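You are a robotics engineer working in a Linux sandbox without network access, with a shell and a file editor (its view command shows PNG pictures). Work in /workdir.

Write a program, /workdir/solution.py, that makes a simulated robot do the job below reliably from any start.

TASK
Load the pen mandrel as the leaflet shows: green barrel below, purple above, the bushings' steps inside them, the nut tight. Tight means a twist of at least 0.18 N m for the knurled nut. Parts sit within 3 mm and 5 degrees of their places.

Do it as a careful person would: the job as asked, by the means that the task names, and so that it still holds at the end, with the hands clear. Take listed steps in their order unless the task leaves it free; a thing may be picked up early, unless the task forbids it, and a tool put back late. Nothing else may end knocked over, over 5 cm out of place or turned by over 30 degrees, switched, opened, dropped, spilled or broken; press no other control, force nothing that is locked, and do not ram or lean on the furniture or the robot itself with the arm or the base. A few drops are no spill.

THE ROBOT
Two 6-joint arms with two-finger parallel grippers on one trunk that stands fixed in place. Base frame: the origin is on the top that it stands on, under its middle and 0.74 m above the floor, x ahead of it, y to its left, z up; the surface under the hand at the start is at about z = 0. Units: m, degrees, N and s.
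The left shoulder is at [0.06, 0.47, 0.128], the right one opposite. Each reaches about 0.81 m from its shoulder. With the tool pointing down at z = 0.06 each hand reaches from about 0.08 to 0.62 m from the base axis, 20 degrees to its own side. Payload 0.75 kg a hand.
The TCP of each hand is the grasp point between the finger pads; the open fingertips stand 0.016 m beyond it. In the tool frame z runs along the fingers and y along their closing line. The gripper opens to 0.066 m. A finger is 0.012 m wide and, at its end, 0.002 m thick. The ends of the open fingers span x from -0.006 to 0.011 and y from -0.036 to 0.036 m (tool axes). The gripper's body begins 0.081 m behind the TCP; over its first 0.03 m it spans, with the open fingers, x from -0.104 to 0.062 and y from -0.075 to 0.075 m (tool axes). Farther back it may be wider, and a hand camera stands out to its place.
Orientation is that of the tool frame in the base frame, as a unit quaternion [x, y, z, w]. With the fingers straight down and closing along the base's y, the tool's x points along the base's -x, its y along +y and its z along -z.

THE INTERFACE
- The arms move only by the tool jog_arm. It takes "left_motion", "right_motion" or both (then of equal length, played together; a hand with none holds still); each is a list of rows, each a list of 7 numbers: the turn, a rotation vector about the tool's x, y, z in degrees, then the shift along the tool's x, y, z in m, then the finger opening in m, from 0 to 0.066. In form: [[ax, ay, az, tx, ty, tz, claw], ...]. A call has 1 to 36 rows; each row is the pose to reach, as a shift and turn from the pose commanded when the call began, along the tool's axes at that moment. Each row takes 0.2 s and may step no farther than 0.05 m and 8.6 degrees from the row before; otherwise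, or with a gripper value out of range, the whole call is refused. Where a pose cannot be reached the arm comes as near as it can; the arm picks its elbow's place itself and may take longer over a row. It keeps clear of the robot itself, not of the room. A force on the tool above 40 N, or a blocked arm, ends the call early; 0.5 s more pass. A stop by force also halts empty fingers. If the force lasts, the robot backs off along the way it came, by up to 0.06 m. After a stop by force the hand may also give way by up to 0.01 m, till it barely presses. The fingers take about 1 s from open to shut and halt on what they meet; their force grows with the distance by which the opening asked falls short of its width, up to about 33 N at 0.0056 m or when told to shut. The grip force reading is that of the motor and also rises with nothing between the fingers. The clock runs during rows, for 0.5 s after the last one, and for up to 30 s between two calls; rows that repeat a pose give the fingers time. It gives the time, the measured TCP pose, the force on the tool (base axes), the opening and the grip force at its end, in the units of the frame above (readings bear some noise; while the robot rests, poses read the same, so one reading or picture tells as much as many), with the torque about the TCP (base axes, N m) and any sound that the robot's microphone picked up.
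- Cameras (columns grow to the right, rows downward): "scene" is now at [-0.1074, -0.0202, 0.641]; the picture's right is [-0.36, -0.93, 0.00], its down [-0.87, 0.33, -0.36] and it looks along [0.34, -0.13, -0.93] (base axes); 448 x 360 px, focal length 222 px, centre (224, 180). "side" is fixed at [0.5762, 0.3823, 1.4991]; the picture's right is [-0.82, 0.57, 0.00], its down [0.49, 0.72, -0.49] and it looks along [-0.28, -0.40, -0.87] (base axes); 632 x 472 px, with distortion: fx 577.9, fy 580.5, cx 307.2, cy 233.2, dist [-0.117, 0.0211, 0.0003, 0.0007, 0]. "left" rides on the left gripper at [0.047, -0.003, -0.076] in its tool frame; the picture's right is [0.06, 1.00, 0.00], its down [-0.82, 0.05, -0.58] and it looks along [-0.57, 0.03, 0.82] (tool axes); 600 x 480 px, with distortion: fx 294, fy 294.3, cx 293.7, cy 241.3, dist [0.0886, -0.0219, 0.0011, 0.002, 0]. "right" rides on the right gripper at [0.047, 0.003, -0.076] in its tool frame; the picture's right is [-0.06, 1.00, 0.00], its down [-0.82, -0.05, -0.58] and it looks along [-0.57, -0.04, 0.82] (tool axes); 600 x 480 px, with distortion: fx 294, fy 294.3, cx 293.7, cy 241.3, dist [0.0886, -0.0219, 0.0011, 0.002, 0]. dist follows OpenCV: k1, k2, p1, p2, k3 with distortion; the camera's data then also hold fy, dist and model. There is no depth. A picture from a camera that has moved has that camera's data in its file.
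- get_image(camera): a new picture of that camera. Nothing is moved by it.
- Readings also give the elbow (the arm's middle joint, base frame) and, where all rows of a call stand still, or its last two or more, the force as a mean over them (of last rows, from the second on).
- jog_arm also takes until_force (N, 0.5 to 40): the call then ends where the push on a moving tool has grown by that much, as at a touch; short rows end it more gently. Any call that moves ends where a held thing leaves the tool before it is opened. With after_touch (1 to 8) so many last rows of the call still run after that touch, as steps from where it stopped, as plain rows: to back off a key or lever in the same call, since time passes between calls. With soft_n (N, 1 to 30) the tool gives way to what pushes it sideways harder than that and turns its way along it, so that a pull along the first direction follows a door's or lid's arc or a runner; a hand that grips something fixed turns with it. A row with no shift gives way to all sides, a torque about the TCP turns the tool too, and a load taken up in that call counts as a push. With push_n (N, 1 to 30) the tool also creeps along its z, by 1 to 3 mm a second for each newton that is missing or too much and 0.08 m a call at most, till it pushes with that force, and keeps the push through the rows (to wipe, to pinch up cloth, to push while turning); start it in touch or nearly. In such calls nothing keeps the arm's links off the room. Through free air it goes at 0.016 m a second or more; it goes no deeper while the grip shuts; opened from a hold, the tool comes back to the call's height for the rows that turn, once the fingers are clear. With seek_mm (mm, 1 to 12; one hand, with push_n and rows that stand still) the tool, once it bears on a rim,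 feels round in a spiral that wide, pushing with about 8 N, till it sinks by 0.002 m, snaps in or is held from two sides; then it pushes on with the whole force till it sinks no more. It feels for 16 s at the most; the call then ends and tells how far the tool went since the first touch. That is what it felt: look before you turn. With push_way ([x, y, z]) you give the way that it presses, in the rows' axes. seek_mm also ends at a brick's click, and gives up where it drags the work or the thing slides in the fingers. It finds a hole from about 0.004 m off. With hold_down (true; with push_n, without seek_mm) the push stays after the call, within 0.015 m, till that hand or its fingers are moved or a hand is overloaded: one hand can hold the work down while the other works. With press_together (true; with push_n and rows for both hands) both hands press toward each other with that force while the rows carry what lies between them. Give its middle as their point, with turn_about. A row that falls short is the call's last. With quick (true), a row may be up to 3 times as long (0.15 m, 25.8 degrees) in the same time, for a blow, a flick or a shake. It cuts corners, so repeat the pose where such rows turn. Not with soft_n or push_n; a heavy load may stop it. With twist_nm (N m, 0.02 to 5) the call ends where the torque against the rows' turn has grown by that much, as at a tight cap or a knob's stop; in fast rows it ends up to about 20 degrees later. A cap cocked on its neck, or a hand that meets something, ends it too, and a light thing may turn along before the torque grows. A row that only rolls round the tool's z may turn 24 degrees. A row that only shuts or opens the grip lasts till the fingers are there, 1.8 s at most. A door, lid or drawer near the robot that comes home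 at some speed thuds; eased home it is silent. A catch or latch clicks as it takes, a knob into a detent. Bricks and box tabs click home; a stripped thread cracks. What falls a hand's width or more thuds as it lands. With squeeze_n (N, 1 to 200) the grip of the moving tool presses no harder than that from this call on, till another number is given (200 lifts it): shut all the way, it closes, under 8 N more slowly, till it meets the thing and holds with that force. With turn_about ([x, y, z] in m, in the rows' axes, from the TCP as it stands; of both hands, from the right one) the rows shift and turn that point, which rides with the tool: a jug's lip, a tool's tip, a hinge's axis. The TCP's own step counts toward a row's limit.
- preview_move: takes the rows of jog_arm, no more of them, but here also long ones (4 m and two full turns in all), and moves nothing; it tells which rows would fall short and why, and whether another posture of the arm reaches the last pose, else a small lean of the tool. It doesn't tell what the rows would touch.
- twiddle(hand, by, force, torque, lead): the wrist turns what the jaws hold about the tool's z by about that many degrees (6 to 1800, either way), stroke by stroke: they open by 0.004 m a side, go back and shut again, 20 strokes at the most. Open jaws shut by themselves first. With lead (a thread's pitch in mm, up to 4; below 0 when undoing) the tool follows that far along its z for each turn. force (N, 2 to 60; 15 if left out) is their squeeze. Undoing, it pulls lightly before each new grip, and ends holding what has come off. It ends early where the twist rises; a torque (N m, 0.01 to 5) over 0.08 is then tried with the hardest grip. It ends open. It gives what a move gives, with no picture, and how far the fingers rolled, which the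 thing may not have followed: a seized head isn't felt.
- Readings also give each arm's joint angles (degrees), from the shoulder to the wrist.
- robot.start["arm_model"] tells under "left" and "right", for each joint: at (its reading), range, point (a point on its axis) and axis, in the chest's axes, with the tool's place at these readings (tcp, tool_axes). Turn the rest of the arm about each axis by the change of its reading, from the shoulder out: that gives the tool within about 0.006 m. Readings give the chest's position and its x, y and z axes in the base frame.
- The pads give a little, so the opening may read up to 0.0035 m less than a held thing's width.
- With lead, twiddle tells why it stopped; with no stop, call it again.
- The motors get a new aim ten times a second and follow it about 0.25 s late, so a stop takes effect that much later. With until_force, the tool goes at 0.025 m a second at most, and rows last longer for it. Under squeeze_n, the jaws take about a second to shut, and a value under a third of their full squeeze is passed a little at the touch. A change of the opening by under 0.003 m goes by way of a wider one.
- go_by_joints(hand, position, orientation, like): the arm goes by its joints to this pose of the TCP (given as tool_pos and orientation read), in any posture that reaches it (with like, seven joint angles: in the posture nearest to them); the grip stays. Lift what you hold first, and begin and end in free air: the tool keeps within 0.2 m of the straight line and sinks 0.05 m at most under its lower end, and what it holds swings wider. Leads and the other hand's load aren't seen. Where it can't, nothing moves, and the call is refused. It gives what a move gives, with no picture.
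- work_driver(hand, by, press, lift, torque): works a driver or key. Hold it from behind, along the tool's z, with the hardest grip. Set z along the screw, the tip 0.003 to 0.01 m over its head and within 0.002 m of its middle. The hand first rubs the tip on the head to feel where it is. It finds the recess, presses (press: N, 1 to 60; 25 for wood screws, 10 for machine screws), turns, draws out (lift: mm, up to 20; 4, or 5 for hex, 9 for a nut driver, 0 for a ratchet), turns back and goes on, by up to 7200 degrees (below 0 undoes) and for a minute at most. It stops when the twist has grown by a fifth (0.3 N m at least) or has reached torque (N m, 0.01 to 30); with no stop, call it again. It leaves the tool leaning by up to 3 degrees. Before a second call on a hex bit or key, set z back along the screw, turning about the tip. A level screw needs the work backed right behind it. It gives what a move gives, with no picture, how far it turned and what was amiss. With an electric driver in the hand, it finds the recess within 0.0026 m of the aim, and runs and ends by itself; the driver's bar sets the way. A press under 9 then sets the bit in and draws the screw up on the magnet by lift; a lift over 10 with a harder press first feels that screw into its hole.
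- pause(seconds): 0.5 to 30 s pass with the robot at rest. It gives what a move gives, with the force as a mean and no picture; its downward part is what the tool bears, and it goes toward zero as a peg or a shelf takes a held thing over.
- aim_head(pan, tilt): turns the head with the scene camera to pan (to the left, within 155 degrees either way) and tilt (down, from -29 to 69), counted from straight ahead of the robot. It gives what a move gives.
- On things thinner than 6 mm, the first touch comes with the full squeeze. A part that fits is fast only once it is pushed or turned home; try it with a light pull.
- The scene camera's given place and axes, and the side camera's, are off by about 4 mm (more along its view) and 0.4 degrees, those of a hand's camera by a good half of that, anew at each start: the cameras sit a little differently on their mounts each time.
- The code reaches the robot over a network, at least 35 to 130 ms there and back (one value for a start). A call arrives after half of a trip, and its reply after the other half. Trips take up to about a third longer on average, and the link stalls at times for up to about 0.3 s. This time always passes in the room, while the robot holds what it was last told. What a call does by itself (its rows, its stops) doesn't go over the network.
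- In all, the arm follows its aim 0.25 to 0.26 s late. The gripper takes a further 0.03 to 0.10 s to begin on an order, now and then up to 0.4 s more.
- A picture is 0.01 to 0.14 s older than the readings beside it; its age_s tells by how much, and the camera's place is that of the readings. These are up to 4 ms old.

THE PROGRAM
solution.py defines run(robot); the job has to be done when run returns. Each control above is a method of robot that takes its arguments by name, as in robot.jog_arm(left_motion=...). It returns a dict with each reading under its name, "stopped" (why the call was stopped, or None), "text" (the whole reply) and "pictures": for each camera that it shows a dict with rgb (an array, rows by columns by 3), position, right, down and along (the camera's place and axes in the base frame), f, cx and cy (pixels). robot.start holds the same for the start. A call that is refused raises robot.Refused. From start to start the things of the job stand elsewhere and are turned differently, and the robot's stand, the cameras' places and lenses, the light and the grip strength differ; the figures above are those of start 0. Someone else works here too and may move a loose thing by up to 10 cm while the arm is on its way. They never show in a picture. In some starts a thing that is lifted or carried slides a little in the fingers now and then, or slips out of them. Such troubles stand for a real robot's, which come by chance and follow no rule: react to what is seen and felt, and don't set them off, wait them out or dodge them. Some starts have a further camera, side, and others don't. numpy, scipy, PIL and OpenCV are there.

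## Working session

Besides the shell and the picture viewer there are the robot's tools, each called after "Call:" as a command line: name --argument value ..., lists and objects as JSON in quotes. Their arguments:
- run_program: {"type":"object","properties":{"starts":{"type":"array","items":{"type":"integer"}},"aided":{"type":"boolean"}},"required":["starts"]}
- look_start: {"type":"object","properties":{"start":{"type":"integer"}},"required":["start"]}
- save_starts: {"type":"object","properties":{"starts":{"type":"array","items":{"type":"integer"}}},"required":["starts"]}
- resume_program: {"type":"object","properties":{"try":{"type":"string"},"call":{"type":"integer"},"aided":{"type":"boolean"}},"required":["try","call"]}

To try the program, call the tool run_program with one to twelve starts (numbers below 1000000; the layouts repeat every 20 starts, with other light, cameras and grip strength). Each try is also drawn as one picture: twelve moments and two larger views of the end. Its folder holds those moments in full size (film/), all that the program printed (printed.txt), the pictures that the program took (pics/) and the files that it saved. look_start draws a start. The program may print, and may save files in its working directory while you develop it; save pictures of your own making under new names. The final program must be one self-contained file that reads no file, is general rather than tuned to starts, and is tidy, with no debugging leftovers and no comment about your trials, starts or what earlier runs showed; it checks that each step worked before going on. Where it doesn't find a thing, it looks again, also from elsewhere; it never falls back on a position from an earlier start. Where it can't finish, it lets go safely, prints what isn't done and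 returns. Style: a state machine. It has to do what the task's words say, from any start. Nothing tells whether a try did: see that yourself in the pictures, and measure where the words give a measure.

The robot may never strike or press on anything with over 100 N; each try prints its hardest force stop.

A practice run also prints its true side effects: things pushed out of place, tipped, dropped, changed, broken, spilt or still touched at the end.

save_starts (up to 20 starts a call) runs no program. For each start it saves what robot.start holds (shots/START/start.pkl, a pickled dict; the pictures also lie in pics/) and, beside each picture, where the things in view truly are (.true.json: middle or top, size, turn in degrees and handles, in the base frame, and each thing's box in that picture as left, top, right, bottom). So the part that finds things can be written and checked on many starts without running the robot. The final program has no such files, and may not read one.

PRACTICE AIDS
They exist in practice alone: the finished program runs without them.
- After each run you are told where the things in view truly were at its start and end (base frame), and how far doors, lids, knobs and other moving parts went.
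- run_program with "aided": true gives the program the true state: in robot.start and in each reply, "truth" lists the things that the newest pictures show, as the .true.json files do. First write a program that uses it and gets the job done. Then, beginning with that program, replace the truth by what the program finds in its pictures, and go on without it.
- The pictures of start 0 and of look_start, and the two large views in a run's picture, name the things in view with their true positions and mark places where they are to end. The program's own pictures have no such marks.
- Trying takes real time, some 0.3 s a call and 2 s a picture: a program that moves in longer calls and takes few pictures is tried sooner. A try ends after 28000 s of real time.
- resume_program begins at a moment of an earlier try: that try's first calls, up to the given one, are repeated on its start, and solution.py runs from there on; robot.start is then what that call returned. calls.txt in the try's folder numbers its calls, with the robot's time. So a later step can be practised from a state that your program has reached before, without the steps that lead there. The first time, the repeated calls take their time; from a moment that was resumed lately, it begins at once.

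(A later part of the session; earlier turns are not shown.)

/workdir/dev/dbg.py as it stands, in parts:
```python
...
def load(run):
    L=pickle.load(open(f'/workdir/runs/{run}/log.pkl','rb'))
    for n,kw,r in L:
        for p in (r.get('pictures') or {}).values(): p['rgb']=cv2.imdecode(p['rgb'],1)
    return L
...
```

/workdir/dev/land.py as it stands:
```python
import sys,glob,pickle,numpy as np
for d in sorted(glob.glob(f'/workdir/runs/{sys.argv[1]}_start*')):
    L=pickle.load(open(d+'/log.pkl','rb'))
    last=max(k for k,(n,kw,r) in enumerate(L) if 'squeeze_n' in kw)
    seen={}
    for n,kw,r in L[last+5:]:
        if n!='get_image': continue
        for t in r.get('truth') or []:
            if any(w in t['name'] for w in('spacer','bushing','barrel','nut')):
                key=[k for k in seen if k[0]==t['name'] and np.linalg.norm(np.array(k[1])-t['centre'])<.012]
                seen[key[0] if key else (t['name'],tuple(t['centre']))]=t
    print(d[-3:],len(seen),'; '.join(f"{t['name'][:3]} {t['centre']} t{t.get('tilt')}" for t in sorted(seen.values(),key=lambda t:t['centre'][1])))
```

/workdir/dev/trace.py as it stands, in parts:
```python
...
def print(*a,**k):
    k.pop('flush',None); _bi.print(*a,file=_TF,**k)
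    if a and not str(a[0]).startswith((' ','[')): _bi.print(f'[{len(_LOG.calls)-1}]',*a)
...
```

```bash
cd /workdir && sed -n 420,900p src/g_job.py
```

```text
    def carry(self):
        """Takes the part over the rod, and measures there where both of them are."""
        arm = self.arm
        if abs(self.held_lean()) > 100 + LYING_LEAN:
            return self.lay_out
        above = OVER_TIP if self.held_lean() < LEAN else 0.015
        self.go(self.carrying(self.scene.tip + above * UP, max(self.held_lean(), 0)))
        picture = self.look()
        solid, merit = locate_held(picture, self.held(), arm.axes, arm.position + arm.axes @ PADS)
        if merit < 0.4:
            raise Trouble(f"the {self.kind.name} is not to be seen in the fingers")
        arm.held = solid.into(*arm.pose)
        self.tip = self.scene.tip + self.sight_rod(picture, [solid])[3:] * [1, 1, 0]
        return self.start_nut if self.kind is NUT else self.thread

    # The states that load it

    def set_on_tip(self, depth, slack):
        """Lowers the held part over the rod's tip by depth, and feels for the bore if it is short by over slack."""
        over = self.carrying(self.tip + 4 * MM * UP)
        self.arm.move(raised(over, 0.015), over, pace=0.012)
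        self.arm.settle(over)
        if self.down_to(self.tip - depth * UP) > slack:
            self.feel_in(4)
            foot = self.held().foot
            if apart(foot, self.tip) > 5 * MM or foot[2] > self.tip[2] - depth + slack:
                raise Trouble(f"the {self.kind.name} does not find the rod's tip")
            self.tip = at_height(foot, self.tip[2])

    def thread(self):
        """Slips the part over the rod's tip."""
        self.set_on_tip(7 * MM, 3.5 * MM)
        deeper = self.tip - 0.018 * UP
        if self.held().foot[2] > deeper[2] and self.down_to(deeper) > 6 * MM:
            raise Trouble(f"the {self.kind.name} does not go on the rod")
        self.placed = self.held()
        return self.lower

    def lower(self):
        """Slides the part down to its seat, or as near to it as the hand may go, and lets go."""
        arm = self.arm
        seat = at_height(self.tip, self.seat.foot[2])
        depth = UPRIGHT_DEPTH if self.held_lean() < LEAN else FLAT_DEPTH
        if self.carrying(seat)[0][2] < self.tip[2] - depth - 0.01:
            self.lean_to(LEAN)
            depth = LEANING_DEPTH
        short = max(0.0, self.tip[2] - depth - self.carrying(seat)[0][2])
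        if self.kind in (GREEN, PURPLE):
            self.down_to(seat + (STEP + 4 * MM) * UP)
            arm.settle(self.carrying(seat + (STEP + 4 * MM) * UP), within=0.5 * MM)
        if self.down_to(seat + (short + 1 * MM) * UP) > 2.8 * MM and self.kind.sunk:
            self.feel_in(3)
        self.let_go()
        return self.check

    def check(self):
        """Looks from the side whether the part has reached its seat."""
        rise = self.rise(self.view_stack())
        if rise is None:
            raise Trouble(f"the {self.kind.name} is not on the rod")
        self.placed = Solid(self.kind.body, at_height(self.tip, self.seat.foot[2] + rise))
        if rise > 2.5 * MM or (self.kind is NUT and not self.tight):
            return self.reseat
        self.scene.loaded += 1
        return self.choose if self.loaded < len(ORDER) else self.finish

    def reseat(self):
        """Takes hold again of a part that is not home, and works it down."""
        arm = self.arm
        self.try_again(f"the {self.kind.name} does not go down to its seat")
        if self.kind is NUT:
            self.tight = False
            self.go(self.at_nut(0))
            return self.run_down
        axes = tool_axes(self.yaw, LEAN)
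        pose = self.placed.middle - axes @ PADS, axes
        self.go((pose[0] - heading(self.yaw) * 0.035, axes), direct=True)
        arm.move(pose, pace=0.01)
        arm.settle(pose)
        arm.grip(0.0, squeeze_n=FULL_GRIP)
        arm.held = self.placed.into(*pose)
        self.feel_in(3)
        self.let_go()
        return self.check

    # The states that screw the nut on

    def at_nut(self, swing, ahead=0.0):
        yaw = self.yaw + swing
        return self.placed.foot + 0.019 * UP + ahead * heading(yaw), tool_axes(yaw)

    def take_nut(self, squeeze, ahead=0.0):
        """Winds the wrist back, centres the hand on the nut by pictures from two sides, and grips it."""
        arm, nut = self.arm, self.placed
        self.strokes += 1
        if self.strokes > 18:
            raise Trouble("the nut does not get tight")
        arm.move(self.at_nut(-20))
        for swing in (60, 150):
            arm.move(self.at_nut(swing))
            arm.settle(self.at_nut(swing), tries=2)
            seen, merit = locate(self.look(), NUT, nut, 6 * MM)
            if merit < 0.4:
                raise Trouble("the nut is not on the rod's tip")
            closing = heading(self.yaw + swing + 90)
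            nut.foot = nut.foot + closing * ((seen.foot - nut.foot) @ closing)
        arm.settle(self.at_nut(150, ahead), within=0.4 * MM)
        arm.grip(0.0, squeeze_n=squeeze)
        if abs(arm.opening + 2 * MM - 2 * NUT.body.radius) > 4 * MM:
            raise Trouble("the nut is not between the fingers")

    def start_nut(self):
        """Sets the nut on the rod's tip and gives it its first turn."""
        arm = self.arm
        self.set_on_tip(3 * MM, 2.7 * MM)
        position, axes = arm.pose
        spins = turn(-np.radians(np.arange(5, 121, 5))[:, None] * UP)
        arm.follow([(self.tip + spin @ (position - self.tip), spin @ axes) for spin in spins])
        self.placed, arm.held = Solid(NUT.body, self.tip - 2 * MM * UP), None
        arm.grip(OPEN)
        return self.run_down

    def run_down(self):
        """Turns the nut by one stroke, with a grip that slips before the stand would turn."""
        arm, nut = self.arm, self.placed
        self.take_nut(RUNNING_GRIP)
        free = arm.roll(STROKE, 36, twist_nm=SEATING_TORQUE)
        arm.grip(OPEN)
        lowest = self.seat.foot[2] - 2 * MM
        nut.foot[2] = max(lowest, nut.foot[2] - free * THREAD_PITCH * STROKE / 360)
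        return self.run_down if free and nut.foot[2] > lowest else self.tighten

    def tighten(self):
        """Turns the nut slowly with the hardest grip, till the wrist feels the twist that makes it tight."""
        arm = self.arm
        self.take_nut(FULL_GRIP, PADS[0])
        torques = []
        while len(torques) < 12 and not self.tight:
            arm.roll(2, 2)
            torques.append(arm.torque[2])
            self.tight = sum(torque > TIGHT_TORQUE for torque in torques) > 1
        arm.grip(OPEN)
        if not self.tight:
            return self.tighten if max(torques) > 1.5 * SEATING_TORQUE else self.run_down
        self.scene.foot = self.scene.foot + (self.placed.foot - self.tip) * [1, 1, 0]
        self.tip = at_height(self.placed.foot, self.tip[2])
        self.let_go()
        return self.check

    def finish(self):
        self.go(self.over_rod(0, 0.1))
        return self.report

    def report(self):
        if self.loaded < len(ORDER):
            print("Not done:", ", ".join(kind.name for kind in ORDER[self.loaded:]))
        return None

    # The states that deal with troubles

    def try_again(self, complaint):
        """Counts a further try at the part that is wanted next, and complains if there have been too many."""
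        self.troubles[self.loaded] += 1
        if self.troubles[self.loaded] > PATIENCE:
            raise Trouble(complaint)

    def after(self, trouble):
        """The state that follows a trouble."""
        print(trouble)
        self.troubles[self.loaded] += 1
        if isinstance(trouble, Lost):
            self.arm.held = None
        if self.troubles[self.loaded] > PATIENCE:
            return self.give_up if self.troubles[self.loaded] < PATIENCE + 4 else self.report
        return self.back_off if isinstance(trouble, Moved) else self.recover

    def get_clear(self):
        """Lets go of a part that is on the rod, and lifts the hand."""
        arm = self.arm
        if not arm.claw and (self.placed or not arm.held):
            arm.held = None
            arm.grip(min(arm.opening + 0.012, OPEN))
        if self.scene:
            arm.move(*self.route(arm.pose)[:3], pace=0.02)
        if not arm.held:
            arm.grip(OPEN)

    def recover(self):
        self.get_clear()
        return self.carry if self.arm.held else self.take_stock

    def back_off(self):
        """Takes the arm out of the head's view, to find the mandrel anew."""
        self.get_clear()
        self.arm.move((at_height(self.arm.shoulder + heading(0) * 0.3, 0.32), tool_axes(0)))
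        return self.find_mandrel

    def take_stock(self):
        """Looks whether the part that was wanted last is on the rod."""
        if self.loaded == len(ORDER):
            return self.finish
        return self.search if self.rise(self.view_stack()) is None else self.check

    def give_up(self):
        """Leaves a held part on the rod or where it was taken from, and lifts the hand."""
        if self.arm.held and not self.placed:
            self.put_down()
        self.get_clear()
        return self.report


def run(robot):
    job = Job(robot)
    state = job.find_mandrel
    while state:
        try:
            state = state()
        except (Trouble, robot.Refused) as trouble:
            state = job.after(trouble)
```

```bash
cd /workdir && cat dev/build.py dev/trace.py dev/tail_set.py dev/tail_drop2.py dev/ed.py; sed -n 1,80p dev/dbg.py
```

```text
import sys,glob
src=''.join(open(f).read() for f in sorted(glob.glob('/workdir/src/*.py')))
mode=sys.argv[1] if len(sys.argv)>1 else 'dev'
if mode!='final':
    src+=open('/workdir/dev/logwrap.py').read()+open('/workdir/dev/trace.py').read()
    if mode!='dev': src+=f"\n_RESUME=('/workdir/runs/{mode}/log.pkl',{int(sys.argv[2])})\n"
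open('/workdir/solution.py','w').write(src)
compile(src,'solution.py','exec'); print(len(src.splitlines()),'lines')


# ---- dev tracing
import time as _time, functools as _ft
np.set_printoptions(precision=4, suppress=True, linewidth=200)
_N=[0]
import builtins as _bi
_TF=open('trace.txt','w',buffering=1)
def print(*a,**k):
    k.pop('flush',None); _bi.print(*a,file=_TF,**k)
    if a and not str(a[0]).startswith((' ','[')): _bi.print(f'[{len(_LOG.calls)-1}]',*a)
def _ov(name,pic,sets,around=None,half=110,sc=2):
    im=cv2.resize((255*(pic.rgb[...,::-1]/255.)**.75).astype(np.uint8),None,fx=sc,fy=sc,interpolation=cv2.INTER_CUBIC)
    for edges,col in zip(sets,[(0,0,255),(0,255,255),(255,255,0)]):
        uv=pic.project(edges[:,:3]); ok=pic.shows(uv)
        for u in (uv[ok]+.5)*sc-.5: cv2.circle(im,(int(round(u[0]*16)),int(round(u[1]*16))),13,col,-1,cv2.LINE_AA,4)
    if around is not None:
        c=(np.clip(pic.project(around),half,pic.size-half)*sc).astype(int); h=half*sc
        im=im[c[1]-h:c[1]+h,c[0]-h:c[0]+h]
    im=im[::-1,::-1].copy(); _N[0]+=1
    cv2.putText(im,f'{_N[0]} c{len(_LOG.calls)-1} {name}',(3,16),0,.55,(255,255,255),2)
    cv2.imwrite(f'ov{_N[0]:03d}_{name.split()[0]}.jpg',im,[1,92])
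def _wrap(owner,name,after,before=None):
    f=owner[name] if isinstance(owner,dict) else getattr(owner,name,None)
    if f is None: return
    @_ft.wraps(f)
    def g(*a,**k):
        if before: before(*a,**k)
        r=f(*a,**k)
        if after: after(r,*a,**k)
        return r
    if isinstance(owner,dict): owner[name]=g
    else: setattr(owner,name,g)
def _truth(job):
    for n,kw,r in reversed(_LOG.calls):
        if r.get('truth'):
            st=[t for t in r['truth'] if t['name']=='mandrel stand']
            if not st: return
            c=np.array(st[0]['centre'])
            o=[f"{t['name']} {((np.array(t['centre'])-c)[:2]*1e3).round().tolist()} z{t.get('foot_top_z')} t{t.get('tilt')}" for t in r['truth'] if np.linalg.norm((np.array(t['centre'])-c)[:2])<.03 and 'board' not in t['name'] and 'stand' not in t['name']]
            print('      truth:',c[:2],'yaw',st[0]['yaw'],'; '.join(o)); return
def _state(name):
    def before(job,*a,**k):
        print(f"[{len(_LOG.calls)-1}] t={getattr(job.arm,'reply',{}).get('time')} {name}", ORDER[job.loaded].name if job.loaded<8 else '',flush=True)
    _wrap(Job,name,None,before)
for _n in 'find_mandrel survey search choose approach line_up pick_up carry thread lower check reseat screw finish lean_to feel_in back_off take_stock get_clear let_go refind recover give_up put_down lay_out confirm tighten start_nut run_down'.split(): _state(_n)
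def _call(r,arm,control,**k):
    rep=arm.reply
    x=[a for a in rep['text'].split('\n') if not a.startswith(('stops so','time','left_','right_','chest','head','right joints','left joints'))]
    opts={a:b for a,b in k.items() if a not in('right_motion','push_way')}
    if x or opts or not r: print(f'   [{len(_LOG.calls)-1}]',opts,'p',arm.position,'f',rep['right_ft_force'],'tz',rep['right_ft_torque'][2],'w',arm.opening,x or '')
_wrap(Arm,'call',_call)
_wrap(Arm,'settle',lambda r,arm,pose,**k: print('      settle',r<.003,(twist(*arm.pose,*pose)*([57.3]*3+[1e3]*3)).round(1)))
def _loc(r,pic,kind,solid,reach):
    print(f'      locate {kind.name} {r[1]:.2f} by',((r[0].foot-solid.foot)*1e3).round(1))
    if r[1]>.5 or reach<.007: _ov(f'loc {kind.name} {r[1]:.2f}',pic,[outline(kind,r[0],pic.eye)],r[0].middle)
_wrap(globals(),'locate',_loc)
def _held(r,pic,solid,axes,pads):
    print(f'      held {r[1]:.2f} foot by',((r[0].foot-solid.foot)@axes*1e3).round(1),'axis',np.degrees(solid.axis@axes)[:2].round(1),'->',np.degrees(r[0].axis@axes)[:2].round(1))
    _ov(f'held {r[1]:.2f}',pic,[r[0].edges(pic.eye)],r[0].middle)
_wrap(globals(),'locate_held',_held)
def _rod(by,job,pic,hidden_by=()):
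    e=moved(job.scene.stand_edges(pic.eye,hidden_by),by,job.scene.tip)
    print('      rod',(by*([57.3]*3+[1e3]*3)).round(1),'agr %.2f'%pic.agreement(e)); _truth(job)
    if hidden_by: _ov('rod',pic,[e],job.scene.tip)
_wrap(Job,'sight_rod',_rod)
def _rise(r,job,pic):
    print('      rise',job.kind.name,None if r is None else round(r*1e3,1))
    so=job.seat
    _ov('rise',pic,[shifted(so.edges(pic.eye),[0,0,r or 0]),job.scene.stand_edges(pic.eye,[so])],so.middle)
_wrap(Job,'rise',_rise)
def _found(r,pics,scene,kinds,*a,**k):
    print('      scene',scene)
    for p in r: print('      ',p.likeliest.middle,'L%.0f'%bearing(p.likeliest.axis) if p.likeliest.lies else '',{k.name:round(float(m),2) for k,m in p.merit.items()})
_wrap(globals(),'find_parts',_found)
_wrap(globals(),'calibrate',lambda _,arm,sc,pics: print('      cal',np.round([p.agreement(sc.edges(p.eye)) for p in pics],2),np.degrees(arm.errors[:5]).round(1)))
_wrap(Job,'down_to',lambda r,job,foot,**k: print('      down_to %.4f left %.1f'%(foot[2],r*1e3)))
def _hold(r,job):
    A=job.arm; sw,le,pads=job.hold; so=job.part.solid[job.kind]
    print('      hold' if r else '      NO HOLD','swing %.0f lean %.0f edge %.1f'%(sw,le,pads[0]*1e3-3),'LIES %.0f'%((bearing(so.axis)+sw-A.outward(so.middle)+180)%360-180) if so.lies else '')
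_wrap(Job,'choose_hold',_hold)
def _grip(r,A,claw,**k):
    if claw==0: print('      r_read %.4f'%apart(A.reading[1]+A.reading[2]@PADS,A.shoulder),np.degrees(A.reading[0]).round(1))
_wrap(Arm,'grip',_grip)
def _tr(job):
    for n,kw,r in reversed(_LOG.calls):
        if r.get('truth'): return [(t['name'][:1],t['centre'],t.get('yaw'),t.get('tilt')) for t in r['truth'] if t['name'] in('mandrel stand','knurled nut')]
_wrap(Job,'take_nut',lambda r,job,*a: print('      took',job.placed.foot,_tr(job)))
_wrap(Arm,'roll',lambda r,A,by,rows,**k: print('      rolled',r,'j7 %.0f'%np.degrees(A.reading[0][5]),A.torque[2],A.opening))

import os
_START=int(os.getcwd().split('start')[-1]) if 'start' in os.getcwd() else 0
def _fling(job,g):
    A=job.arm
    path=A.path(job.route(job.carrying(job.scene.tip+OVER_TIP*UP,0)),.035)
    rows=A.plan(path)[0]; k=int(g.integers(3,12)); rows=rows[:k+2]
    A.claw=A.opening+.005; A.held=None
    for r in rows[k:]: r[6]=A.claw
    A.call(A.robot.jog_arm,right_motion=rows); A.lag*=0
    print('      DROP',job.kind.name,k,A.position)
def _dropall(job):
    A=job.arm; g=np.random.default_rng(_START)
    Scene.stack=lambda s:[]
    for k in range(8):
        job.scene.loaded=k
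        try:
            st=job.choose
            for _ in range(12):
                st=st()
                if st==job.carry: break
            _fling(job,g); A.grip(OPEN)
            A.move(*job.route(A.pose)[:3])
        except Trouble as t:
            print('  trouble',t); job.get_clear()
    job.scene.loaded=0
    def pack(p): return dict(rgb=cv2.imencode('.png',p.rgb)[1],eye=p.eye,axes=p.axes,focal=p.focal,centre=p.centre,dist=p.dist,blocked=np.packbits(p.blocked))
    k0=len(_LOG.calls)
    far=[pack(p) for p in job.tour([job.over_rod(-70,.02),job.over_rod(80),*job.board_views(),*reversed(list(job.board_views(150,.2)))])]
    seen={}
    for n,kw,r in _LOG.calls[k0:]:
        for t in (r.get('truth') or []) if n=='get_image' else []:
            if any(w in t['name'] for w in('spacer','bushing','barrel','nut')):
                key=[k for k in seen if k[0]==t['name'] and np.linalg.norm(np.array(k[1])-t['centre'])<.012]
                seen[key[0] if key else (t['name'],tuple(t['centre']))]=t
    sc=job.scene; R=turn([0,0,np.radians(sc.yaw-90)]); out=[]
    for t in sorted(seen.values(),key=lambda t:-t['centre'][1]):
        p=at_height(sc.board,0)+R@(np.array(t['centre'])-[.2,-.23,0]); q=at_height(p,sc.ground(p)+.009)+[*g.normal(0,.003,2),0]; V={}
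        for sw in range(-135,136,45):
            yaw=A.outward(q)+sw
            try:
                for pic in job.tour([(q-heading(yaw)*.04+.06*UP,tool_axes(yaw,15))]): V[sw]=pack(pic)
            except Trouble as e: print('  trouble',e); job.get_clear()
        out.append((t,p,V))
    _pickle.dump(dict(scene=(sc.board,sc.yaw,sc.foot),far=far,parts=out,start=_LOG.calls[0][2],errors=A.errors),open('set.pkl','wb'))
    for n,kw,r in _LOG.calls[1:]: r.pop('pictures',None)
    job.back_off()
    job.robot.get_image(camera='scene')
    return None
_sv=Job.survey
def _survey(job):
    _sv(job); return lambda:_dropall(job)
Job.survey=_survey

import os
_START=int(os.getcwd().split('start')[-1]) if 'start' in os.getcwd() else 0
def _fling(job,g):
    A=job.arm
    path=A.path(job.route(job.carrying(job.scene.tip+OVER_TIP*UP,0)),.035)
    rows=A.plan(path)[0]; k=int(g.integers(3,12)); rows=rows[:k+2]
    A.claw=A.opening+.005; A.held=None
    for r in rows[k:]: r[6]=A.claw
    A.call(A.robot.jog_arm,right_motion=rows); A.lag*=0
    print('      DROP',job.kind.name,k,A.position)
def _dropall(job):
    A=job.arm; g=np.random.default_rng(_START)
    Scene.stack=lambda s:[]
    for k in range(8):
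        job.scene.loaded=k
        try:
            st=job.choose
            for _ in range(12):
                st=st()
                if st==job.carry: break
            _fling(job,g); A.grip(OPEN)
            A.move(*job.route(A.pose)[:3])
        except Trouble as t:
            print('  trouble',t); job.get_clear()
    job.scene.loaded=0
    list(job.tour([job.over_rod(-70,.02),job.over_rod(80),*job.board_views(),*reversed(list(job.board_views(150,.2)))]))
    job.back_off()
    job.robot.get_image(camera='scene')
    return None
_sv=Job.survey
def _survey(job):
    _sv(job); return lambda:_dropall(job)
Job.survey=_survey
def sub(path,a,b,n=1):
    s=open(path).read(); assert s.count(a)>=1,(path,a); assert n!=1 or s.count(a)==1,(path,a,s.count(a)); open(path,'w').write(s.replace(a,b))
def between(path,a,b,new):
    s=open(path).read(); i=s.index(a); j=s.index(b,i); open(path,'w').write(s[:i]+new+s[j:])
A,B,C,D,E,F,G=['/workdir/src/'+n+'.py' for n in 'a_geometry b_things c_picture d_arm e_scene f_parts g_job'.split()]
T='/workdir/dev/trace.py'
import sys,glob,pickle
sys.path.insert(0,'/workdir/dev')
src=''.join(open(f).read() for f in sorted(glob.glob('/workdir/src/*.py')))
exec(compile(src,'src','exec'),globals())
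from mont import mont
np.set_printoptions(precision=4, suppress=True, linewidth=200)
def overlay(pic,edges,sc=1,around=None,half=60,col=(0,0,255),im=None,flip=True):
    if im is None:
        im=cv2.resize((255*(pic.rgb[...,::-1]/255.)**.75).astype(np.uint8),None,fx=sc,fy=sc,interpolation=cv2.INTER_CUBIC)
    uv=pic.project(edges[:,:3]); ok=pic.shows(uv)
    for u in (uv[ok]+.5)*sc-.5: cv2.circle(im,(int(round(u[0]*16)),int(round(u[1]*16))),10 if sc<2 else 16,col,-1,cv2.LINE_AA,4)
    if around is not None:
        c=(np.clip(pic.project(around),half,pic.size-half)*sc).astype(int); h=half*sc
        im=im[c[1]-h:c[1]+h,c[0]-h:c[0]+h]
    return im[::-1,::-1].copy() if flip else im
def load(run):
    L=pickle.load(open(f'/workdir/runs/{run}/log.pkl','rb'))
    for n,kw,r in L:
        for p in (r.get('pictures') or {}).values(): p['rgb']=cv2.imdecode(p['rgb'],1)
    return L
def scatter(x,y,c=None,W=300,H=240,title=''):
    im=np.full((H,W,3),255,np.uint8); x=np.asarray(x);y=np.asarray(y); mx=abs(x).max()*1.1+1e-9; my=abs(y).max()*1.1+1e-9
    cv2.line(im,(0,H//2),(W,H//2),(200,)*3); cv2.line(im,(W//2,0),(W//2,H),(200,)*3); cv2.rectangle(im,(0,0),(W-1,H-1),(0,0,0))
    for i in range(len(x)):
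        k=0 if c is None else float(np.clip(c[i],-1,1))
        cv2.circle(im,(int(W/2*(1+x[i]/mx)),int(H/2*(1-y[i]/my))),3,(int(255*max(-k,0)),int(200*(1-abs(k))),int(255*max(k,0))),-1,cv2.LINE_AA)
    cv2.putText(im,f'{title} x{mx:.2f} y{my:.2f}',(3,14),0,.45,(0,0,0)); return im
class Fake: pass
def pictures_of(run):
    L=load(run); r=Fake(); r.start=L[0][2]; A=Arm(r); A.find_fingers(A.picture(r.start['pictures']['right'])); P=[]
    for k,(n,kw,rep) in enumerate(L):
        if 'right_tool_pos' in rep: A.read(rep)
        if n=='get_image' and 'right' in rep['pictures']: P.append(A.picture(rep['pictures']['right'])); P[-1].call=k; P[-1].opening=A.opening
    return L,A,P
def survey_of(run):
    out,b,y,f=pickle.load(open(f'/workdir/runs/{run}/survey.pkl','rb')); sc=Scene(b,y,f); P=[]
    for d in out:
        p=Picture(dict(rgb=d['rgb'],position=d['eye'],right=d['axes'][:,0],down=d['axes'][:,1],along=d['axes'][:,2],f=d['focal'][0],fy=d['focal'][1],cx=d['centre'][0],cy=d['centre'][1],dist=d['dist']))
        p.blocked=d['blocked']; p.balance(sc.board_points()); P.append(p)
    return P,sc
def topic(d):
    p=Picture(dict(rgb=d['rgb'],position=d['eye'],right=d['axes'][:,0],down=d['axes'][:,1],along=d['axes'][:,2],f=d['focal'][0],fy=d['focal'][1],cx=d['centre'][0],cy=d['centre'][1],dist=d['dist']))
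    p.blocked=d['blocked']; return p
```

```bash
cd /workdir && ls runs | tail -40; ls -la runs/031_start216 | head -30; cat runs/031_start216/printed.txt | tail -30; grep -n -i "stop" runs/031_start216/trace.txt | head; python dev/land.py 030 | head -80; df -h /workdir | tail -1
```

```text
028_start109
028_start110
028_start111
028_start112
028_start113
028_start114
028_start115
028_start116
028_start117
028_start118
029_start132
029_start133
029_start134
029_start135
029_start136
029_start137
029_start138
029_start139
029_start140
029_start141
029_start142
029_start143
030_start200
030_start201
030_start202
030_start203
030_start204
030_start205
030_start206
030_start207
031_start208
031_start209
031_start210
031_start211
031_start212
031_start213
031_start214
031_start215
031_start216
031_start217
total 14992
drwxr-xr-x   4 agent agent     4096 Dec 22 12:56 .
drwxr-xr-x 174 agent agent     4096 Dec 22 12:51 ..
-rw-r--r--   1 agent agent     8902 Jan  1  1970 calls.txt
drwxr-xr-x   2 agent agent     4096 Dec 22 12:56 film
-rw-r--r--   1 agent agent  1279077 Jan  1  1970 film.png
-rw-r--r--   1 agent agent  2302178 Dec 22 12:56 log.pkl
-rw-r--r--   1 agent agent    24993 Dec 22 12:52 ov001_loc.jpg
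-rw-r--r--   1 agent agent    26345 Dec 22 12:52 ov002_loc.jpg
-rw-r--r--   1 agent agent    26656 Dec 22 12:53 ov003_loc.jpg
-rw-r--r--   1 agent agent    26673 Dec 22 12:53 ov004_loc.jpg
-rw-r--r--   1 agent agent    26694 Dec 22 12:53 ov005_loc.jpg
-rw-r--r--   1 agent agent    25927 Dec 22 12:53 ov006_loc.jpg
-rw-r--r--   1 agent agent    27779 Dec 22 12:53 ov007_loc.jpg
-rw-r--r--   1 agent agent    25495 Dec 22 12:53 ov008_loc.jpg
-rw-r--r--   1 agent agent    26832 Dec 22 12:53 ov009_loc.jpg
-rw-r--r--   1 agent agent    26057 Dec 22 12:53 ov010_loc.jpg
-rw-r--r--   1 agent agent    26164 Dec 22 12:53 ov011_loc.jpg
-rw-r--r--   1 agent agent    26366 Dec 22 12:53 ov012_loc.jpg
-rw-r--r--   1 agent agent    25816 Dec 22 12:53 ov013_loc.jpg
-rw-r--r--   1 agent agent    26956 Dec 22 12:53 ov014_loc.jpg
-rw-r--r--   1 agent agent    25638 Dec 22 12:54 ov015_loc.jpg
-rw-r--r--   1 agent agent    27257 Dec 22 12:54 ov016_loc.jpg
-rw-r--r--   1 agent agent    28487 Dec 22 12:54 ov017_loc.jpg
-rw-r--r--   1 agent agent    28539 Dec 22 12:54 ov018_loc.jpg
-rw-r--r--   1 agent agent    28714 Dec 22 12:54 ov019_loc.jpg
-rw-r--r--   1 agent agent    27888 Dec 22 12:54 ov020_loc.jpg
-rw-r--r--   1 agent agent    28937 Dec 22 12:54 ov021_loc.jpg
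-rw-r--r--   1 agent agent    28431 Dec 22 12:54 ov022_loc.jpg
-rw-r--r--   1 agent agent    27966 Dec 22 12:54 ov023_loc.jpg
128:   [223] {} p [ 0.1699 -0.1086  0.05  ] f [-0.9, -2.1, 3.9] tz -0.04 w 0.0446 ['stopped in row 1 (right hand): the force on the tool passed its limit at 44 N (the readings are from after the stop); the commanded pose is now the measured one']
129:   [225] {} p [ 0.1705 -0.1076  0.0501] f [-0.7, -0.6, 3.7] tz -0.05 w 0.0448 ['stopped in row 1 (right hand): the force on the tool passed its limit at 48 N (the readings are from after the stop); the commanded pose is now the measured one']
200 8 knu [0.217, -0.44, 0.027] t90; gre [0.267, -0.347, 0.024] t90; end [0.211, -0.334, 0.022] t90; bla [0.188, -0.324, 0.023] t90; dou [0.095, -0.134, 0.008] t90; pur [0.264, -0.118, 0.024] t90; end [0.166, -0.066, 0.034] t180; bla [0.263, -0.046, 0.023] t90
201 8 knu [0.256, -0.425, 0.023] t180; gre [0.253, -0.338, 0.024] t90; end [0.222, -0.314, 0.022] t90; bla [0.234, -0.295, 0.026] t0; bla [0.104, -0.227, 0.009] t90; pur [0.292, -0.19, 0.018] t60; end [0.157, -0.1, 0.022] t90; dou [0.11, -0.069, 0.014] t141
202 8 knu [0.307, -0.451, 0.013] t90; end [0.222, -0.385, 0.025] t180; gre [0.311, -0.362, 0.027] t180; bla [0.166, -0.34, 0.024] t0; pur [0.204, -0.136, 0.024] t90; bla [0.216, -0.078, 0.023] t90; dou [0.124, -0.074, 0.022] t90; end [0.233, -0.012, 0.022] t90
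203 8 knu [0.22, -0.478, 0.027] t90; gre [0.2, -0.35, 0.024] t90; bla [0.161, -0.342, 0.028] t34; end [0.319, -0.273, 0.008] t90; bla [0.221, -0.094, 0.023] t90; pur [0.333, -0.079, 0.01] t90; end [0.163, -0.066, 0.034] t180; dou [0.124, 0.013, 0.022] t90
204 8 knu [0.217, -0.462, 0.023] t0; end [0.303, -0.416, 0.008] t90; gre [0.228, -0.335, 0.024] t90; bla [0.319, -0.286, 0.009] t90; dou [0.152, -0.153, 0.022] t90; pur [0.251, -0.135, 0.024] t90; bla [0.165, -0.121, 0.024] t0; end [0.161, -0.084, 0.025] t180
205 8 knu [0.213, -0.463, 0.023] t0; gre [0.32, -0.346, 0.01] t90; bla [0.165, -0.339, 0.024] t0; end [0.217, -0.317, 0.022] t90; end [0.192, -0.111, 0.022] t90; pur [0.195, -0.09, 0.024] t90; dou [0.092, 0.047, 0.008] t90; bla [0.143, 0.092, 0.01] t0
206 8 knu [0.222, -0.459, 0.023] t0; gre [0.212, -0.321, 0.024] t88; end [0.262, -0.311, 0.022] t90; bla [0.164, -0.293, 0.025] t90; end [0.204, -0.153, 0.022] t90; pur [0.24, -0.137, 0.024] t90; bla [0.155, -0.086, 0.024] t180; dou [0.096, -0.039, 0.008] t90
207 8 knu [0.269, -0.46, 0.023] t180; gre [0.264, -0.384, 0.024] t90; end [0.19, -0.37, 0.022] t90; bla [0.198, -0.342, 0.023] t90; pur [0.221, -0.149, 0.036] t0; bla [0.173, -0.137, 0.024] t0; end [0.178, -0.097, 0.022] t90; dou [0.098, -0.068, 0.008] t90
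/dev/vda        252G  5.6G   76G   7% /
```

```bash
cd /workdir && sed -n 112,140p runs/031_start216/trace.txt | cut -c1-260; cat dev/logwrap.py; python - <<'E'
import pickle,glob,numpy as np
for r in sorted(glob.glob('/workdir/runs/031_*')):
    d=pickle.load(open(r+'/set.pkl','rb'))
    print(r[-3:],len(d['far']),'; '.join(f"{t['name'][:3]} {np.round(t['centre'],3).tolist()} t{t.get('tilt')} y{t.get('yaw')} v{len(V)}" for t,p,V in d['parts']))
E
```

```text
   [212] {'squeeze_n': 200} p [ 0.1685 -0.0528  0.0425] f [-0.2, -1.0, 3.6] tz 0.01 w 0.0146 
      r_read 0.4201 [75.5 22.1 97.1 -1.5 62.7 -4.9]
   [214] {} p [ 0.1628 -0.0823  0.2722] f [0.4, 1.1, -4.4] tz 0.03 w 0.0199 ['heard: thud']
      DROP upper end bushing 6 [ 0.1628 -0.0823  0.2722]
[216] t=159.6 choose black spacer
[216] t=159.6 approach black spacer
      hold swing 0 lean 0 edge 0.0 
      locate black spacer 0.74 by [ 0.1 -0.1 -0. ]
      locate upper end bushing 0.43 by [-2.6 -7.2  0.2]
      locate lower end bushing 0.36 by [ 0.2 -0.8 -0. ]
      locate double bushing 0.39 by [-1.2 -3.5 -0.1]
[219] t=162.7 line_up black spacer
      hold swing 0 lean 0 edge 0.0 
[220] t=162.7 pick_up black spacer
      settle False [-0.2  0.1  0.2  0.8 -0.3 -3.1]
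      locate black spacer 0.68 by [0.4 0.1 0.2]
   [223] {} p [ 0.1699 -0.1086  0.05  ] f [-0.9, -2.1, 3.9] tz -0.04 w 0.0446 ['stopped in row 1 (right hand): the force on the tool passed its limit at 44 N (the readings are from after the stop); the commanded pose is now the measured one']
   [225] {} p [ 0.1705 -0.1076  0.0501] f [-0.7, -0.6, 3.7] tz -0.05 w 0.0448 ['stopped in row 1 (right hand): the force on the tool passed its limit at 48 N (the readings are from after the stop); the commanded pose is now the measured one']
      settle False [ -2.1   0.6   0.8  -0.3  -4.3 -14.9]
  trouble the fingers do not get round the black spacer
[225] t=167.9 get_clear black spacer
[227] t=172.4 choose knurled nut
[227] t=172.4 approach knurled nut
      hold swing 0 lean -8 edge -3.0 
      locate knurled nut 0.72 by [ 0.4  0.4 -0.3]
[240] t=178.1 line_up knurled nut
      hold swing 0 lean -8 edge -3.0 
[251] t=178.1 pick_up knurled nut
      settle True [ 0.5 -0.1  0.1  0.   0.5 -0.8]


# ---- dev logging
import pickle as _pickle
class _Log:
    def __init__(s, robot, replay=None):
        s._r = robot; s.Refused = robot.Refused; s.start = robot.start; s.calls = []; s.replay = replay or []
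        if replay: s.start = replay.pop(0)[2]
        s.calls.append(('start', {}, s._pack(s.start)))
    @staticmethod
    def _pack(r):
        r = dict(r)
        if r.get('pictures'):
            r['pictures'] = {c: dict(p, rgb=cv2.imencode('.png', p['rgb'])[1]) for c, p in r['pictures'].items() if c in ('right', 'scene')}
        return r
    def __getattr__(s, name):
        def call(**kw):
            if s.replay:
                n, _, r = s.replay.pop(0)
                assert n == name, (n, name)
            else:
                try: r = getattr(s._r, name)(**kw)
                except s.Refused as e:
                    s.calls.append((name, kw, dict(refused=str(e)))); raise
            s.calls.append((name, kw, s._pack(r)))
            if 'refused' in r: raise s.Refused(r['refused'])
            return r
        return call
def _load(path):
    L = _pickle.load(open(path, 'rb'))
    for n, kw, r in L:
        for p in (r.get('pictures') or {}).values(): p['rgb'] = cv2.imdecode(p['rgb'], 1)
    return L
_run = run
_LOG = None
def run(robot):
    global _LOG
    _LOG = _Log(robot, _load(_RESUME[0])[:_RESUME[1] + 1] if _RESUME else None)
    try: _run(_LOG)
    finally: _pickle.dump(_LOG.calls, open('log.pkl', 'wb'))
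_RESUME = None
208 10 end [0.164, -0.068, 0.034] t180 y83.0 v4; dou [0.147, -0.086, 0.028] t0 y71.0 v3; bla [0.165, -0.12, 0.024] t0 y91.0 v2; pur [0.31, -0.126, 0.01] t90 y83.0 v0; end [0.251, -0.287, 0.024] t90 y-141.0 v0; bla [0.088, -0.303, 0.009] t90 y-150.0 v1; gre [0.23, -0.335, 0.041] t0 y113.0 v5; knu [0.226, -0.459, 0.023] t0 y-97.0 v3
209 10 dou [0.165, 0.0, 0.03] t0 y90.0 v6; pur [0.191, -0.086, 0.024] t90 y84.0 v2; end [0.138, -0.134, 0.022] t90 y-168.0 v1; bla [0.161, -0.136, 0.024] t0 y42.0 v3; bla [0.175, -0.329, 0.024] t0 y106.0 v6; gre [0.261, -0.332, 0.024] t90 y147.0 v2; end [0.191, -0.363, 0.022] t90 y174.0 v4; knu [0.326, -0.426, 0.01] t12 y-110.0 v1
210 10 pur [0.193, -0.095, 0.024] t90 y68.0 v4; end [0.163, -0.099, 0.022] t90 y0.0 v3; dou [0.13, -0.108, 0.022] t90 y147.0 v4; bla [0.174, -0.134, 0.024] t0 y55.0 v1; end [0.218, -0.34, 0.022] t90 y-95.0 v4; bla [0.165, -0.341, 0.024] t0 y106.0 v3; gre [0.338, -0.39, 0.01] t90 y177.0 v1; knu [0.267, -0.441, 0.023] t180 y-27.0 v5
211 10 dou [0.122, -0.055, 0.022] t90 y91.0 v6; end [0.2, -0.08, 0.025] t0 y76.0 v2; pur [0.261, -0.135, 0.024] t90 y72.0 v0; bla [0.139, -0.136, 0.023] t90 y127.0 v1; bla [0.164, -0.34, 0.024] t0 y104.0 v4; gre [0.277, -0.371, 0.024] t90 y92.0 v2; end [0.243, -0.402, 0.022] t90 y78.0 v6; knu [0.252, -0.425, 0.023] t180 y7.0 v3
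212 10 dou [0.077, 0.016, 0.008] t90 y-53.0 v2; end [0.192, -0.102, 0.022] t90 y-156.0 v3; bla [0.165, -0.12, 0.024] t0 y101.0 v3; pur [0.227, -0.131, 0.024] t90 y172.0 v2; end [0.192, -0.308, 0.025] t8 y107.0 v3; gre [0.228, -0.328, 0.041] t0 y108.0 v5; bla [0.165, -0.339, 0.024] t0 y73.0 v3; knu [0.243, -0.418, 0.027] t90 y-75.0 v4
213 10 dou [0.178, -0.089, 0.022] t90 y108.0 v4; bla [0.199, -0.111, 0.024] t180 y122.0 v2; pur [0.216, -0.132, 0.024] t90 y149.0 v1; end [0.127, -0.133, 0.022] t90 y-26.0 v4; bla [0.23, -0.331, 0.023] t90 y140.0 v4; gre [0.264, -0.334, 0.024] t90 y149.0 v2; end [0.256, -0.402, 0.022] t90 y-129.0 v5; knu [0.218, -0.459, 0.023] t0 y-90.0 v2
214 10 dou [0.131, -0.047, 0.022] t90 y59.0 v6; end [0.199, -0.059, 0.025] t0 y132.0 v3; bla [0.223, -0.081, 0.023] t90 y157.0 v2; pur [0.245, -0.124, 0.024] t90 y14.0 v0; bla [0.165, -0.34, 0.024] t0 y97.0 v3; end [0.17, -0.385, 0.025] t0 y82.0 v1; gre [0.267, -0.388, 0.024] t90 y58.0 v2; knu [0.209, -0.401, 0.025] t46 y-178.0 v4
215 10 bla [-0.434, 0.052, -0.73] t0 y92.0 v0; dou [0.165, -0.027, 0.028] t0 y83.0 v6; pur [0.25, -0.133, 0.024] t90 y42.0 v0; end [0.172, -0.142, 0.022] t90 y47.0 v1; bla [0.172, -0.318, 0.024] t0 y107.0 v3; end [0.292, -0.32, 0.011] t0 y-124.0 v2; gre [0.235, -0.37, 0.041] t0 y100.0 v5; knu [0.22, -0.421, 0.023] t0 y-85.0 v3
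216 10 end [0.169, -0.087, 0.022] t90 y60.0 v4; dou [0.14, -0.091, 0.028] t0 y74.0 v4; pur [0.192, -0.112, 0.024] t90 y-118.0 v2; bla [0.164, -0.121, 0.024] t0 y87.0 v3; end [0.334, -0.253, 0.011] t0 y93.0 v0; gre [0.265, -0.357, 0.024] t90 y108.0 v2; bla [0.181, -0.372, 0.023] t90 y-9.0 v1; knu [0.211, -0.457, 0.023] t0 y-93.0 v2
217 10 pur [0.056, -0.087, 0.01] t90 y-50.0 v5; end [0.184, -0.093, 0.022] t90 y130.0 v2; dou [0.157, -0.102, 0.022] t90 y75.0 v3; bla [0.151, -0.153, 0.023] t90 y94.0 v1; end [0.256, -0.316, 0.022] t90 y-43.0 v3; bla [0.097, -0.334, 0.009] t90 y7.0 v0; gre [0.203, -0.346, 0.024] t90 y159.0 v5; knu [0.258, -0.452, 0.023] t180 y-55.0 v3
```

View /workdir/start0/pics/000_side.png

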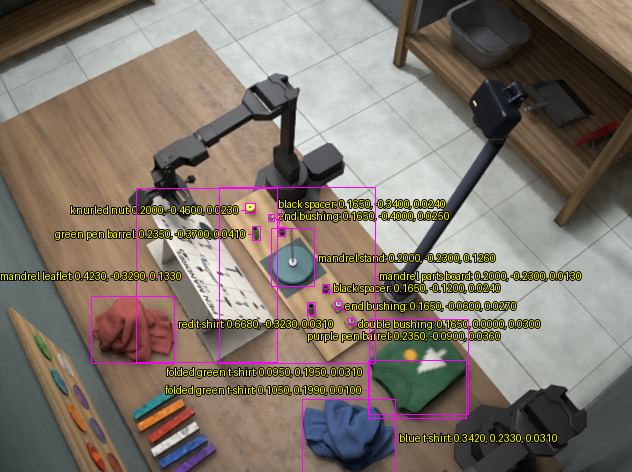

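View /workdir/runs/031_start216/film.png

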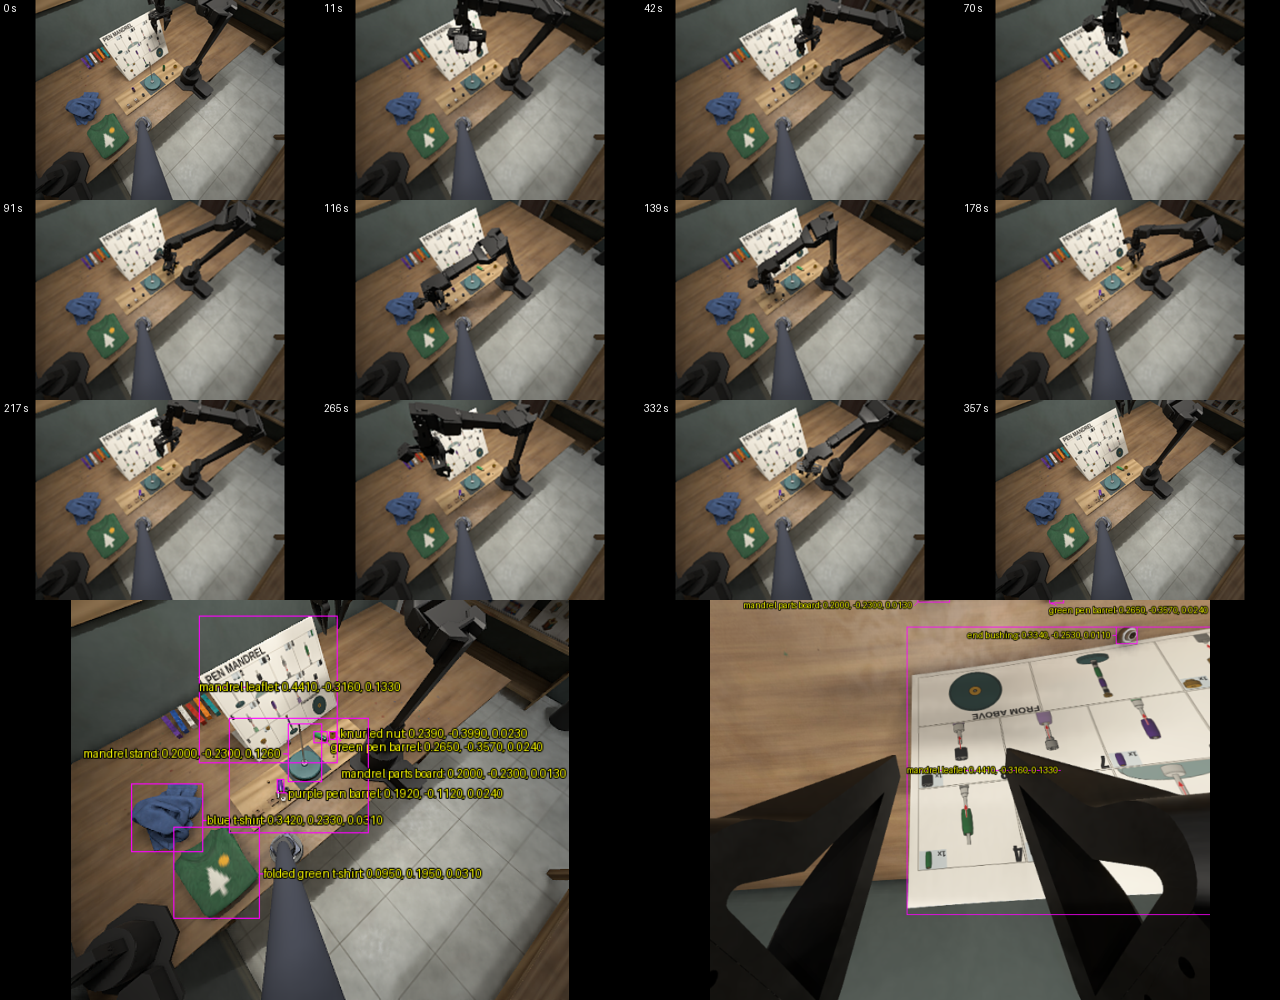

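```bash
cd /workdir && ls shots | head -30 | tr '\n' ' '; ls shots/1 shots/1/pics; python - <<'E'
import json,glob,collections
for s in range(20):
    T={}
    for f in glob.glob(f'/workdir/shots/{s}/pics/*.true.json'):
        d=json.load(open(f)); d=d if isinstance(d,list) else d.get('things',d)
        for t in d:
            if not any(w in t['name'] for w in('spacer','bushing','barrel','nut','stand','board')): T[t['name']]=[round(v,2) for v in t.get('centre',t.get('top'))]+[t.get('yaw')]
    print(s,T)
E
python - <<'E'
import cv2,numpy as np,glob
ims=[]
for s in range(120,140):
    f=sorted(glob.glob(f'/workdir/runs/*_start{s}/film/*'))
    im=cv2.imread(f[5]); ims.append(cv2.resize(im,(320,256)))
cv2.imwrite('/tmp/m.jpg',np.vstack([np.hstack(ims[i:i+5]) for i in range(0,20,5)]))
E
```

```text
0 1 10 11 12 13 14 15 16 17 18 19 2 3 4 5 6 7 8 9 shots/1:
pics
start.pkl

shots/1/pics:
000_left.json
000_left.png
000_left.true.json
000_right.json
000_right.png
000_right.true.json
000_scene.json
000_scene.png
000_scene.true.json
000_side.json
000_side.png
000_side.true.json
0 {'mandrel leaflet': [0.42, -0.33, 0.13, -91.0], 'blue t-shirt': [0.34, 0.23, 0.03, None], 'red t-shirt': [0.67, -0.32, 0.03, None], 'folded green t-shirt': [0.1, 0.2, 0.01, -91.0]}
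1 {'mandrel leaflet': [0.4, -0.27, 0.13, -93.0], 'blue t-shirt': [0.34, 0.23, 0.03, None], 'red t-shirt': [0.67, -0.32, 0.03, None], 'folded green t-shirt': [0.1, 0.2, 0.01, -91.0]}
2 {'mandrel leaflet': [0.42, -0.33, 0.13, -93.0], 'blue t-shirt': [0.34, 0.23, 0.03, None], 'folded green t-shirt': [0.1, 0.2, 0.03, -89.0]}
3 {'mandrel leaflet': [0.44, -0.28, 0.13, -95.0], 'blue t-shirt': [0.34, 0.23, 0.03, None], 'folded green t-shirt': [0.1, 0.2, 0.03, -89.0]}
4 {'mandrel leaflet': [0.42, -0.33, 0.13, -98.0], 'blue t-shirt': [0.34, 0.23, 0.03, None], 'folded green t-shirt': [0.1, 0.2, 0.03, -89.0]}
5 {'mandrel leaflet': [0.43, -0.3, 0.13, -82.0], 'blue t-shirt': [0.34, 0.23, 0.03, None], 'red t-shirt': [0.67, -0.32, 0.03, None], 'folded green t-shirt': [0.1, 0.2, 0.01, -91.0]}
6 {'mandrel leaflet': [0.44, -0.32, 0.13, -97.0], 'blue t-shirt': [0.34, 0.23, 0.03, None], 'folded green t-shirt': [0.1, 0.2, 0.03, -89.0]}
7 {'mandrel leaflet': [0.42, -0.27, 0.13, -91.0], 'blue t-shirt': [0.34, 0.23, 0.03, None], 'red t-shirt': [0.67, -0.32, 0.03, None], 'folded green t-shirt': [0.1, 0.2, 0.01, -91.0]}
8 {'mandrel leaflet': [0.42, -0.33, 0.13, -95.0], 'blue t-shirt': [0.34, 0.23, 0.03, None], 'red t-shirt': [0.67, -0.32, 0.03, None], 'folded green t-shirt': [0.1, 0.2, 0.01, -91.0]}
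9 {'mandrel leaflet': [0.42, -0.28, 0.13, -87.0], 'blue t-shirt': [0.34, 0.23, 0.03, None], 'folded green t-shirt': [0.1, 0.2, 0.03, -89.0]}
10 {'mandrel leaflet': [0.44, -0.29, 0.13, -83.0], 'blue t-shirt': [0.34, 0.23, 0.03, None], 'red t-shirt': [0.67, -0.32, 0.03, None], 'folded green t-shirt': [0.1, 0.2, 0.01, -91.0]}
11 {'mandrel leaflet': [0.42, -0.32, 0.13, -91.0], 'blue t-shirt': [0.34, 0.23, 0.03, None], 'red t-shirt': [0.67, -0.32, 0.03, None], 'folded green t-shirt': [0.1, 0.2, 0.01, -91.0]}
12 {'mandrel leaflet': [0.43, -0.26, 0.13, -89.0], 'blue t-shirt': [0.34, 0.23, 0.03, None], 'red t-shirt': [0.67, -0.32, 0.03, None], 'folded green t-shirt': [0.1, 0.2, 0.01, -91.0]}
13 {'mandrel leaflet': [0.43, -0.32, 0.13, -81.0], 'blue t-shirt': [0.34, 0.23, 0.03, None], 'red t-shirt': [0.67, -0.32, 0.03, None], 'folded green t-shirt': [0.1, 0.2, 0.01, -91.0]}
14 {'mandrel leaflet': [0.41, -0.28, 0.13, -86.0], 'blue t-shirt': [0.34, 0.23, 0.03, None], 'folded green t-shirt': [0.1, 0.2, 0.03, -89.0]}
15 {'mandrel leaflet': [0.44, -0.3, 0.13, -96.0], 'blue t-shirt': [0.34, 0.23, 0.03, None], 'folded green t-shirt': [0.1, 0.2, 0.03, -89.0]}
16 {'mandrel leaflet': [0.44, -0.32, 0.13, -87.0], 'blue t-shirt': [0.34, 0.23, 0.03, None], 'red t-shirt': [0.67, -0.32, 0.03, None], 'folded green t-shirt': [0.1, 0.2, 0.01, -91.0]}
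17 {'mandrel leaflet': [0.45, -0.26, 0.13, -91.0], 'blue t-shirt': [0.34, 0.23, 0.03, None], 'red t-shirt': [0.67, -0.32, 0.03, None], 'folded green t-shirt': [0.1, 0.2, 0.01, -91.0]}
18 {'mandrel leaflet': [0.43, -0.29, 0.13, -82.0], 'blue t-shirt': [0.34, 0.23, 0.03, None], 'red t-shirt': [0.67, -0.32, 0.03, None], 'folded green t-shirt': [0.1, 0.2, 0.01, -91.0]}
19 {'mandrel leaflet': [0.41, -0.28, 0.13, -91.0], 'blue t-shirt': [0.34, 0.23, 0.03, None], 'folded green t-shirt': [0.1, 0.2, 0.03, -89.0]}Traceback (most recent call last):
  File "<stdin>", line 5, in <module>
IndexError: list index out of range
```

View /tmp/m.jpg

```text
The path /tmp/m.jpg does not exist. Please provide a valid path.
```

```bash
cd /workdir && python - <<'E'
import cv2,numpy as np,glob
ims=[]
for s in range(20):
    im=cv2.imread(f'/workdir/shots/{s}/pics/000_scene.png'); ims.append(cv2.resize(im,(320,256)))
cv2.imwrite('/tmp/m.jpg',np.vstack([np.hstack(ims[i:i+5]) for i in range(0,20,5)]))
E
```

```text
(no output)
```

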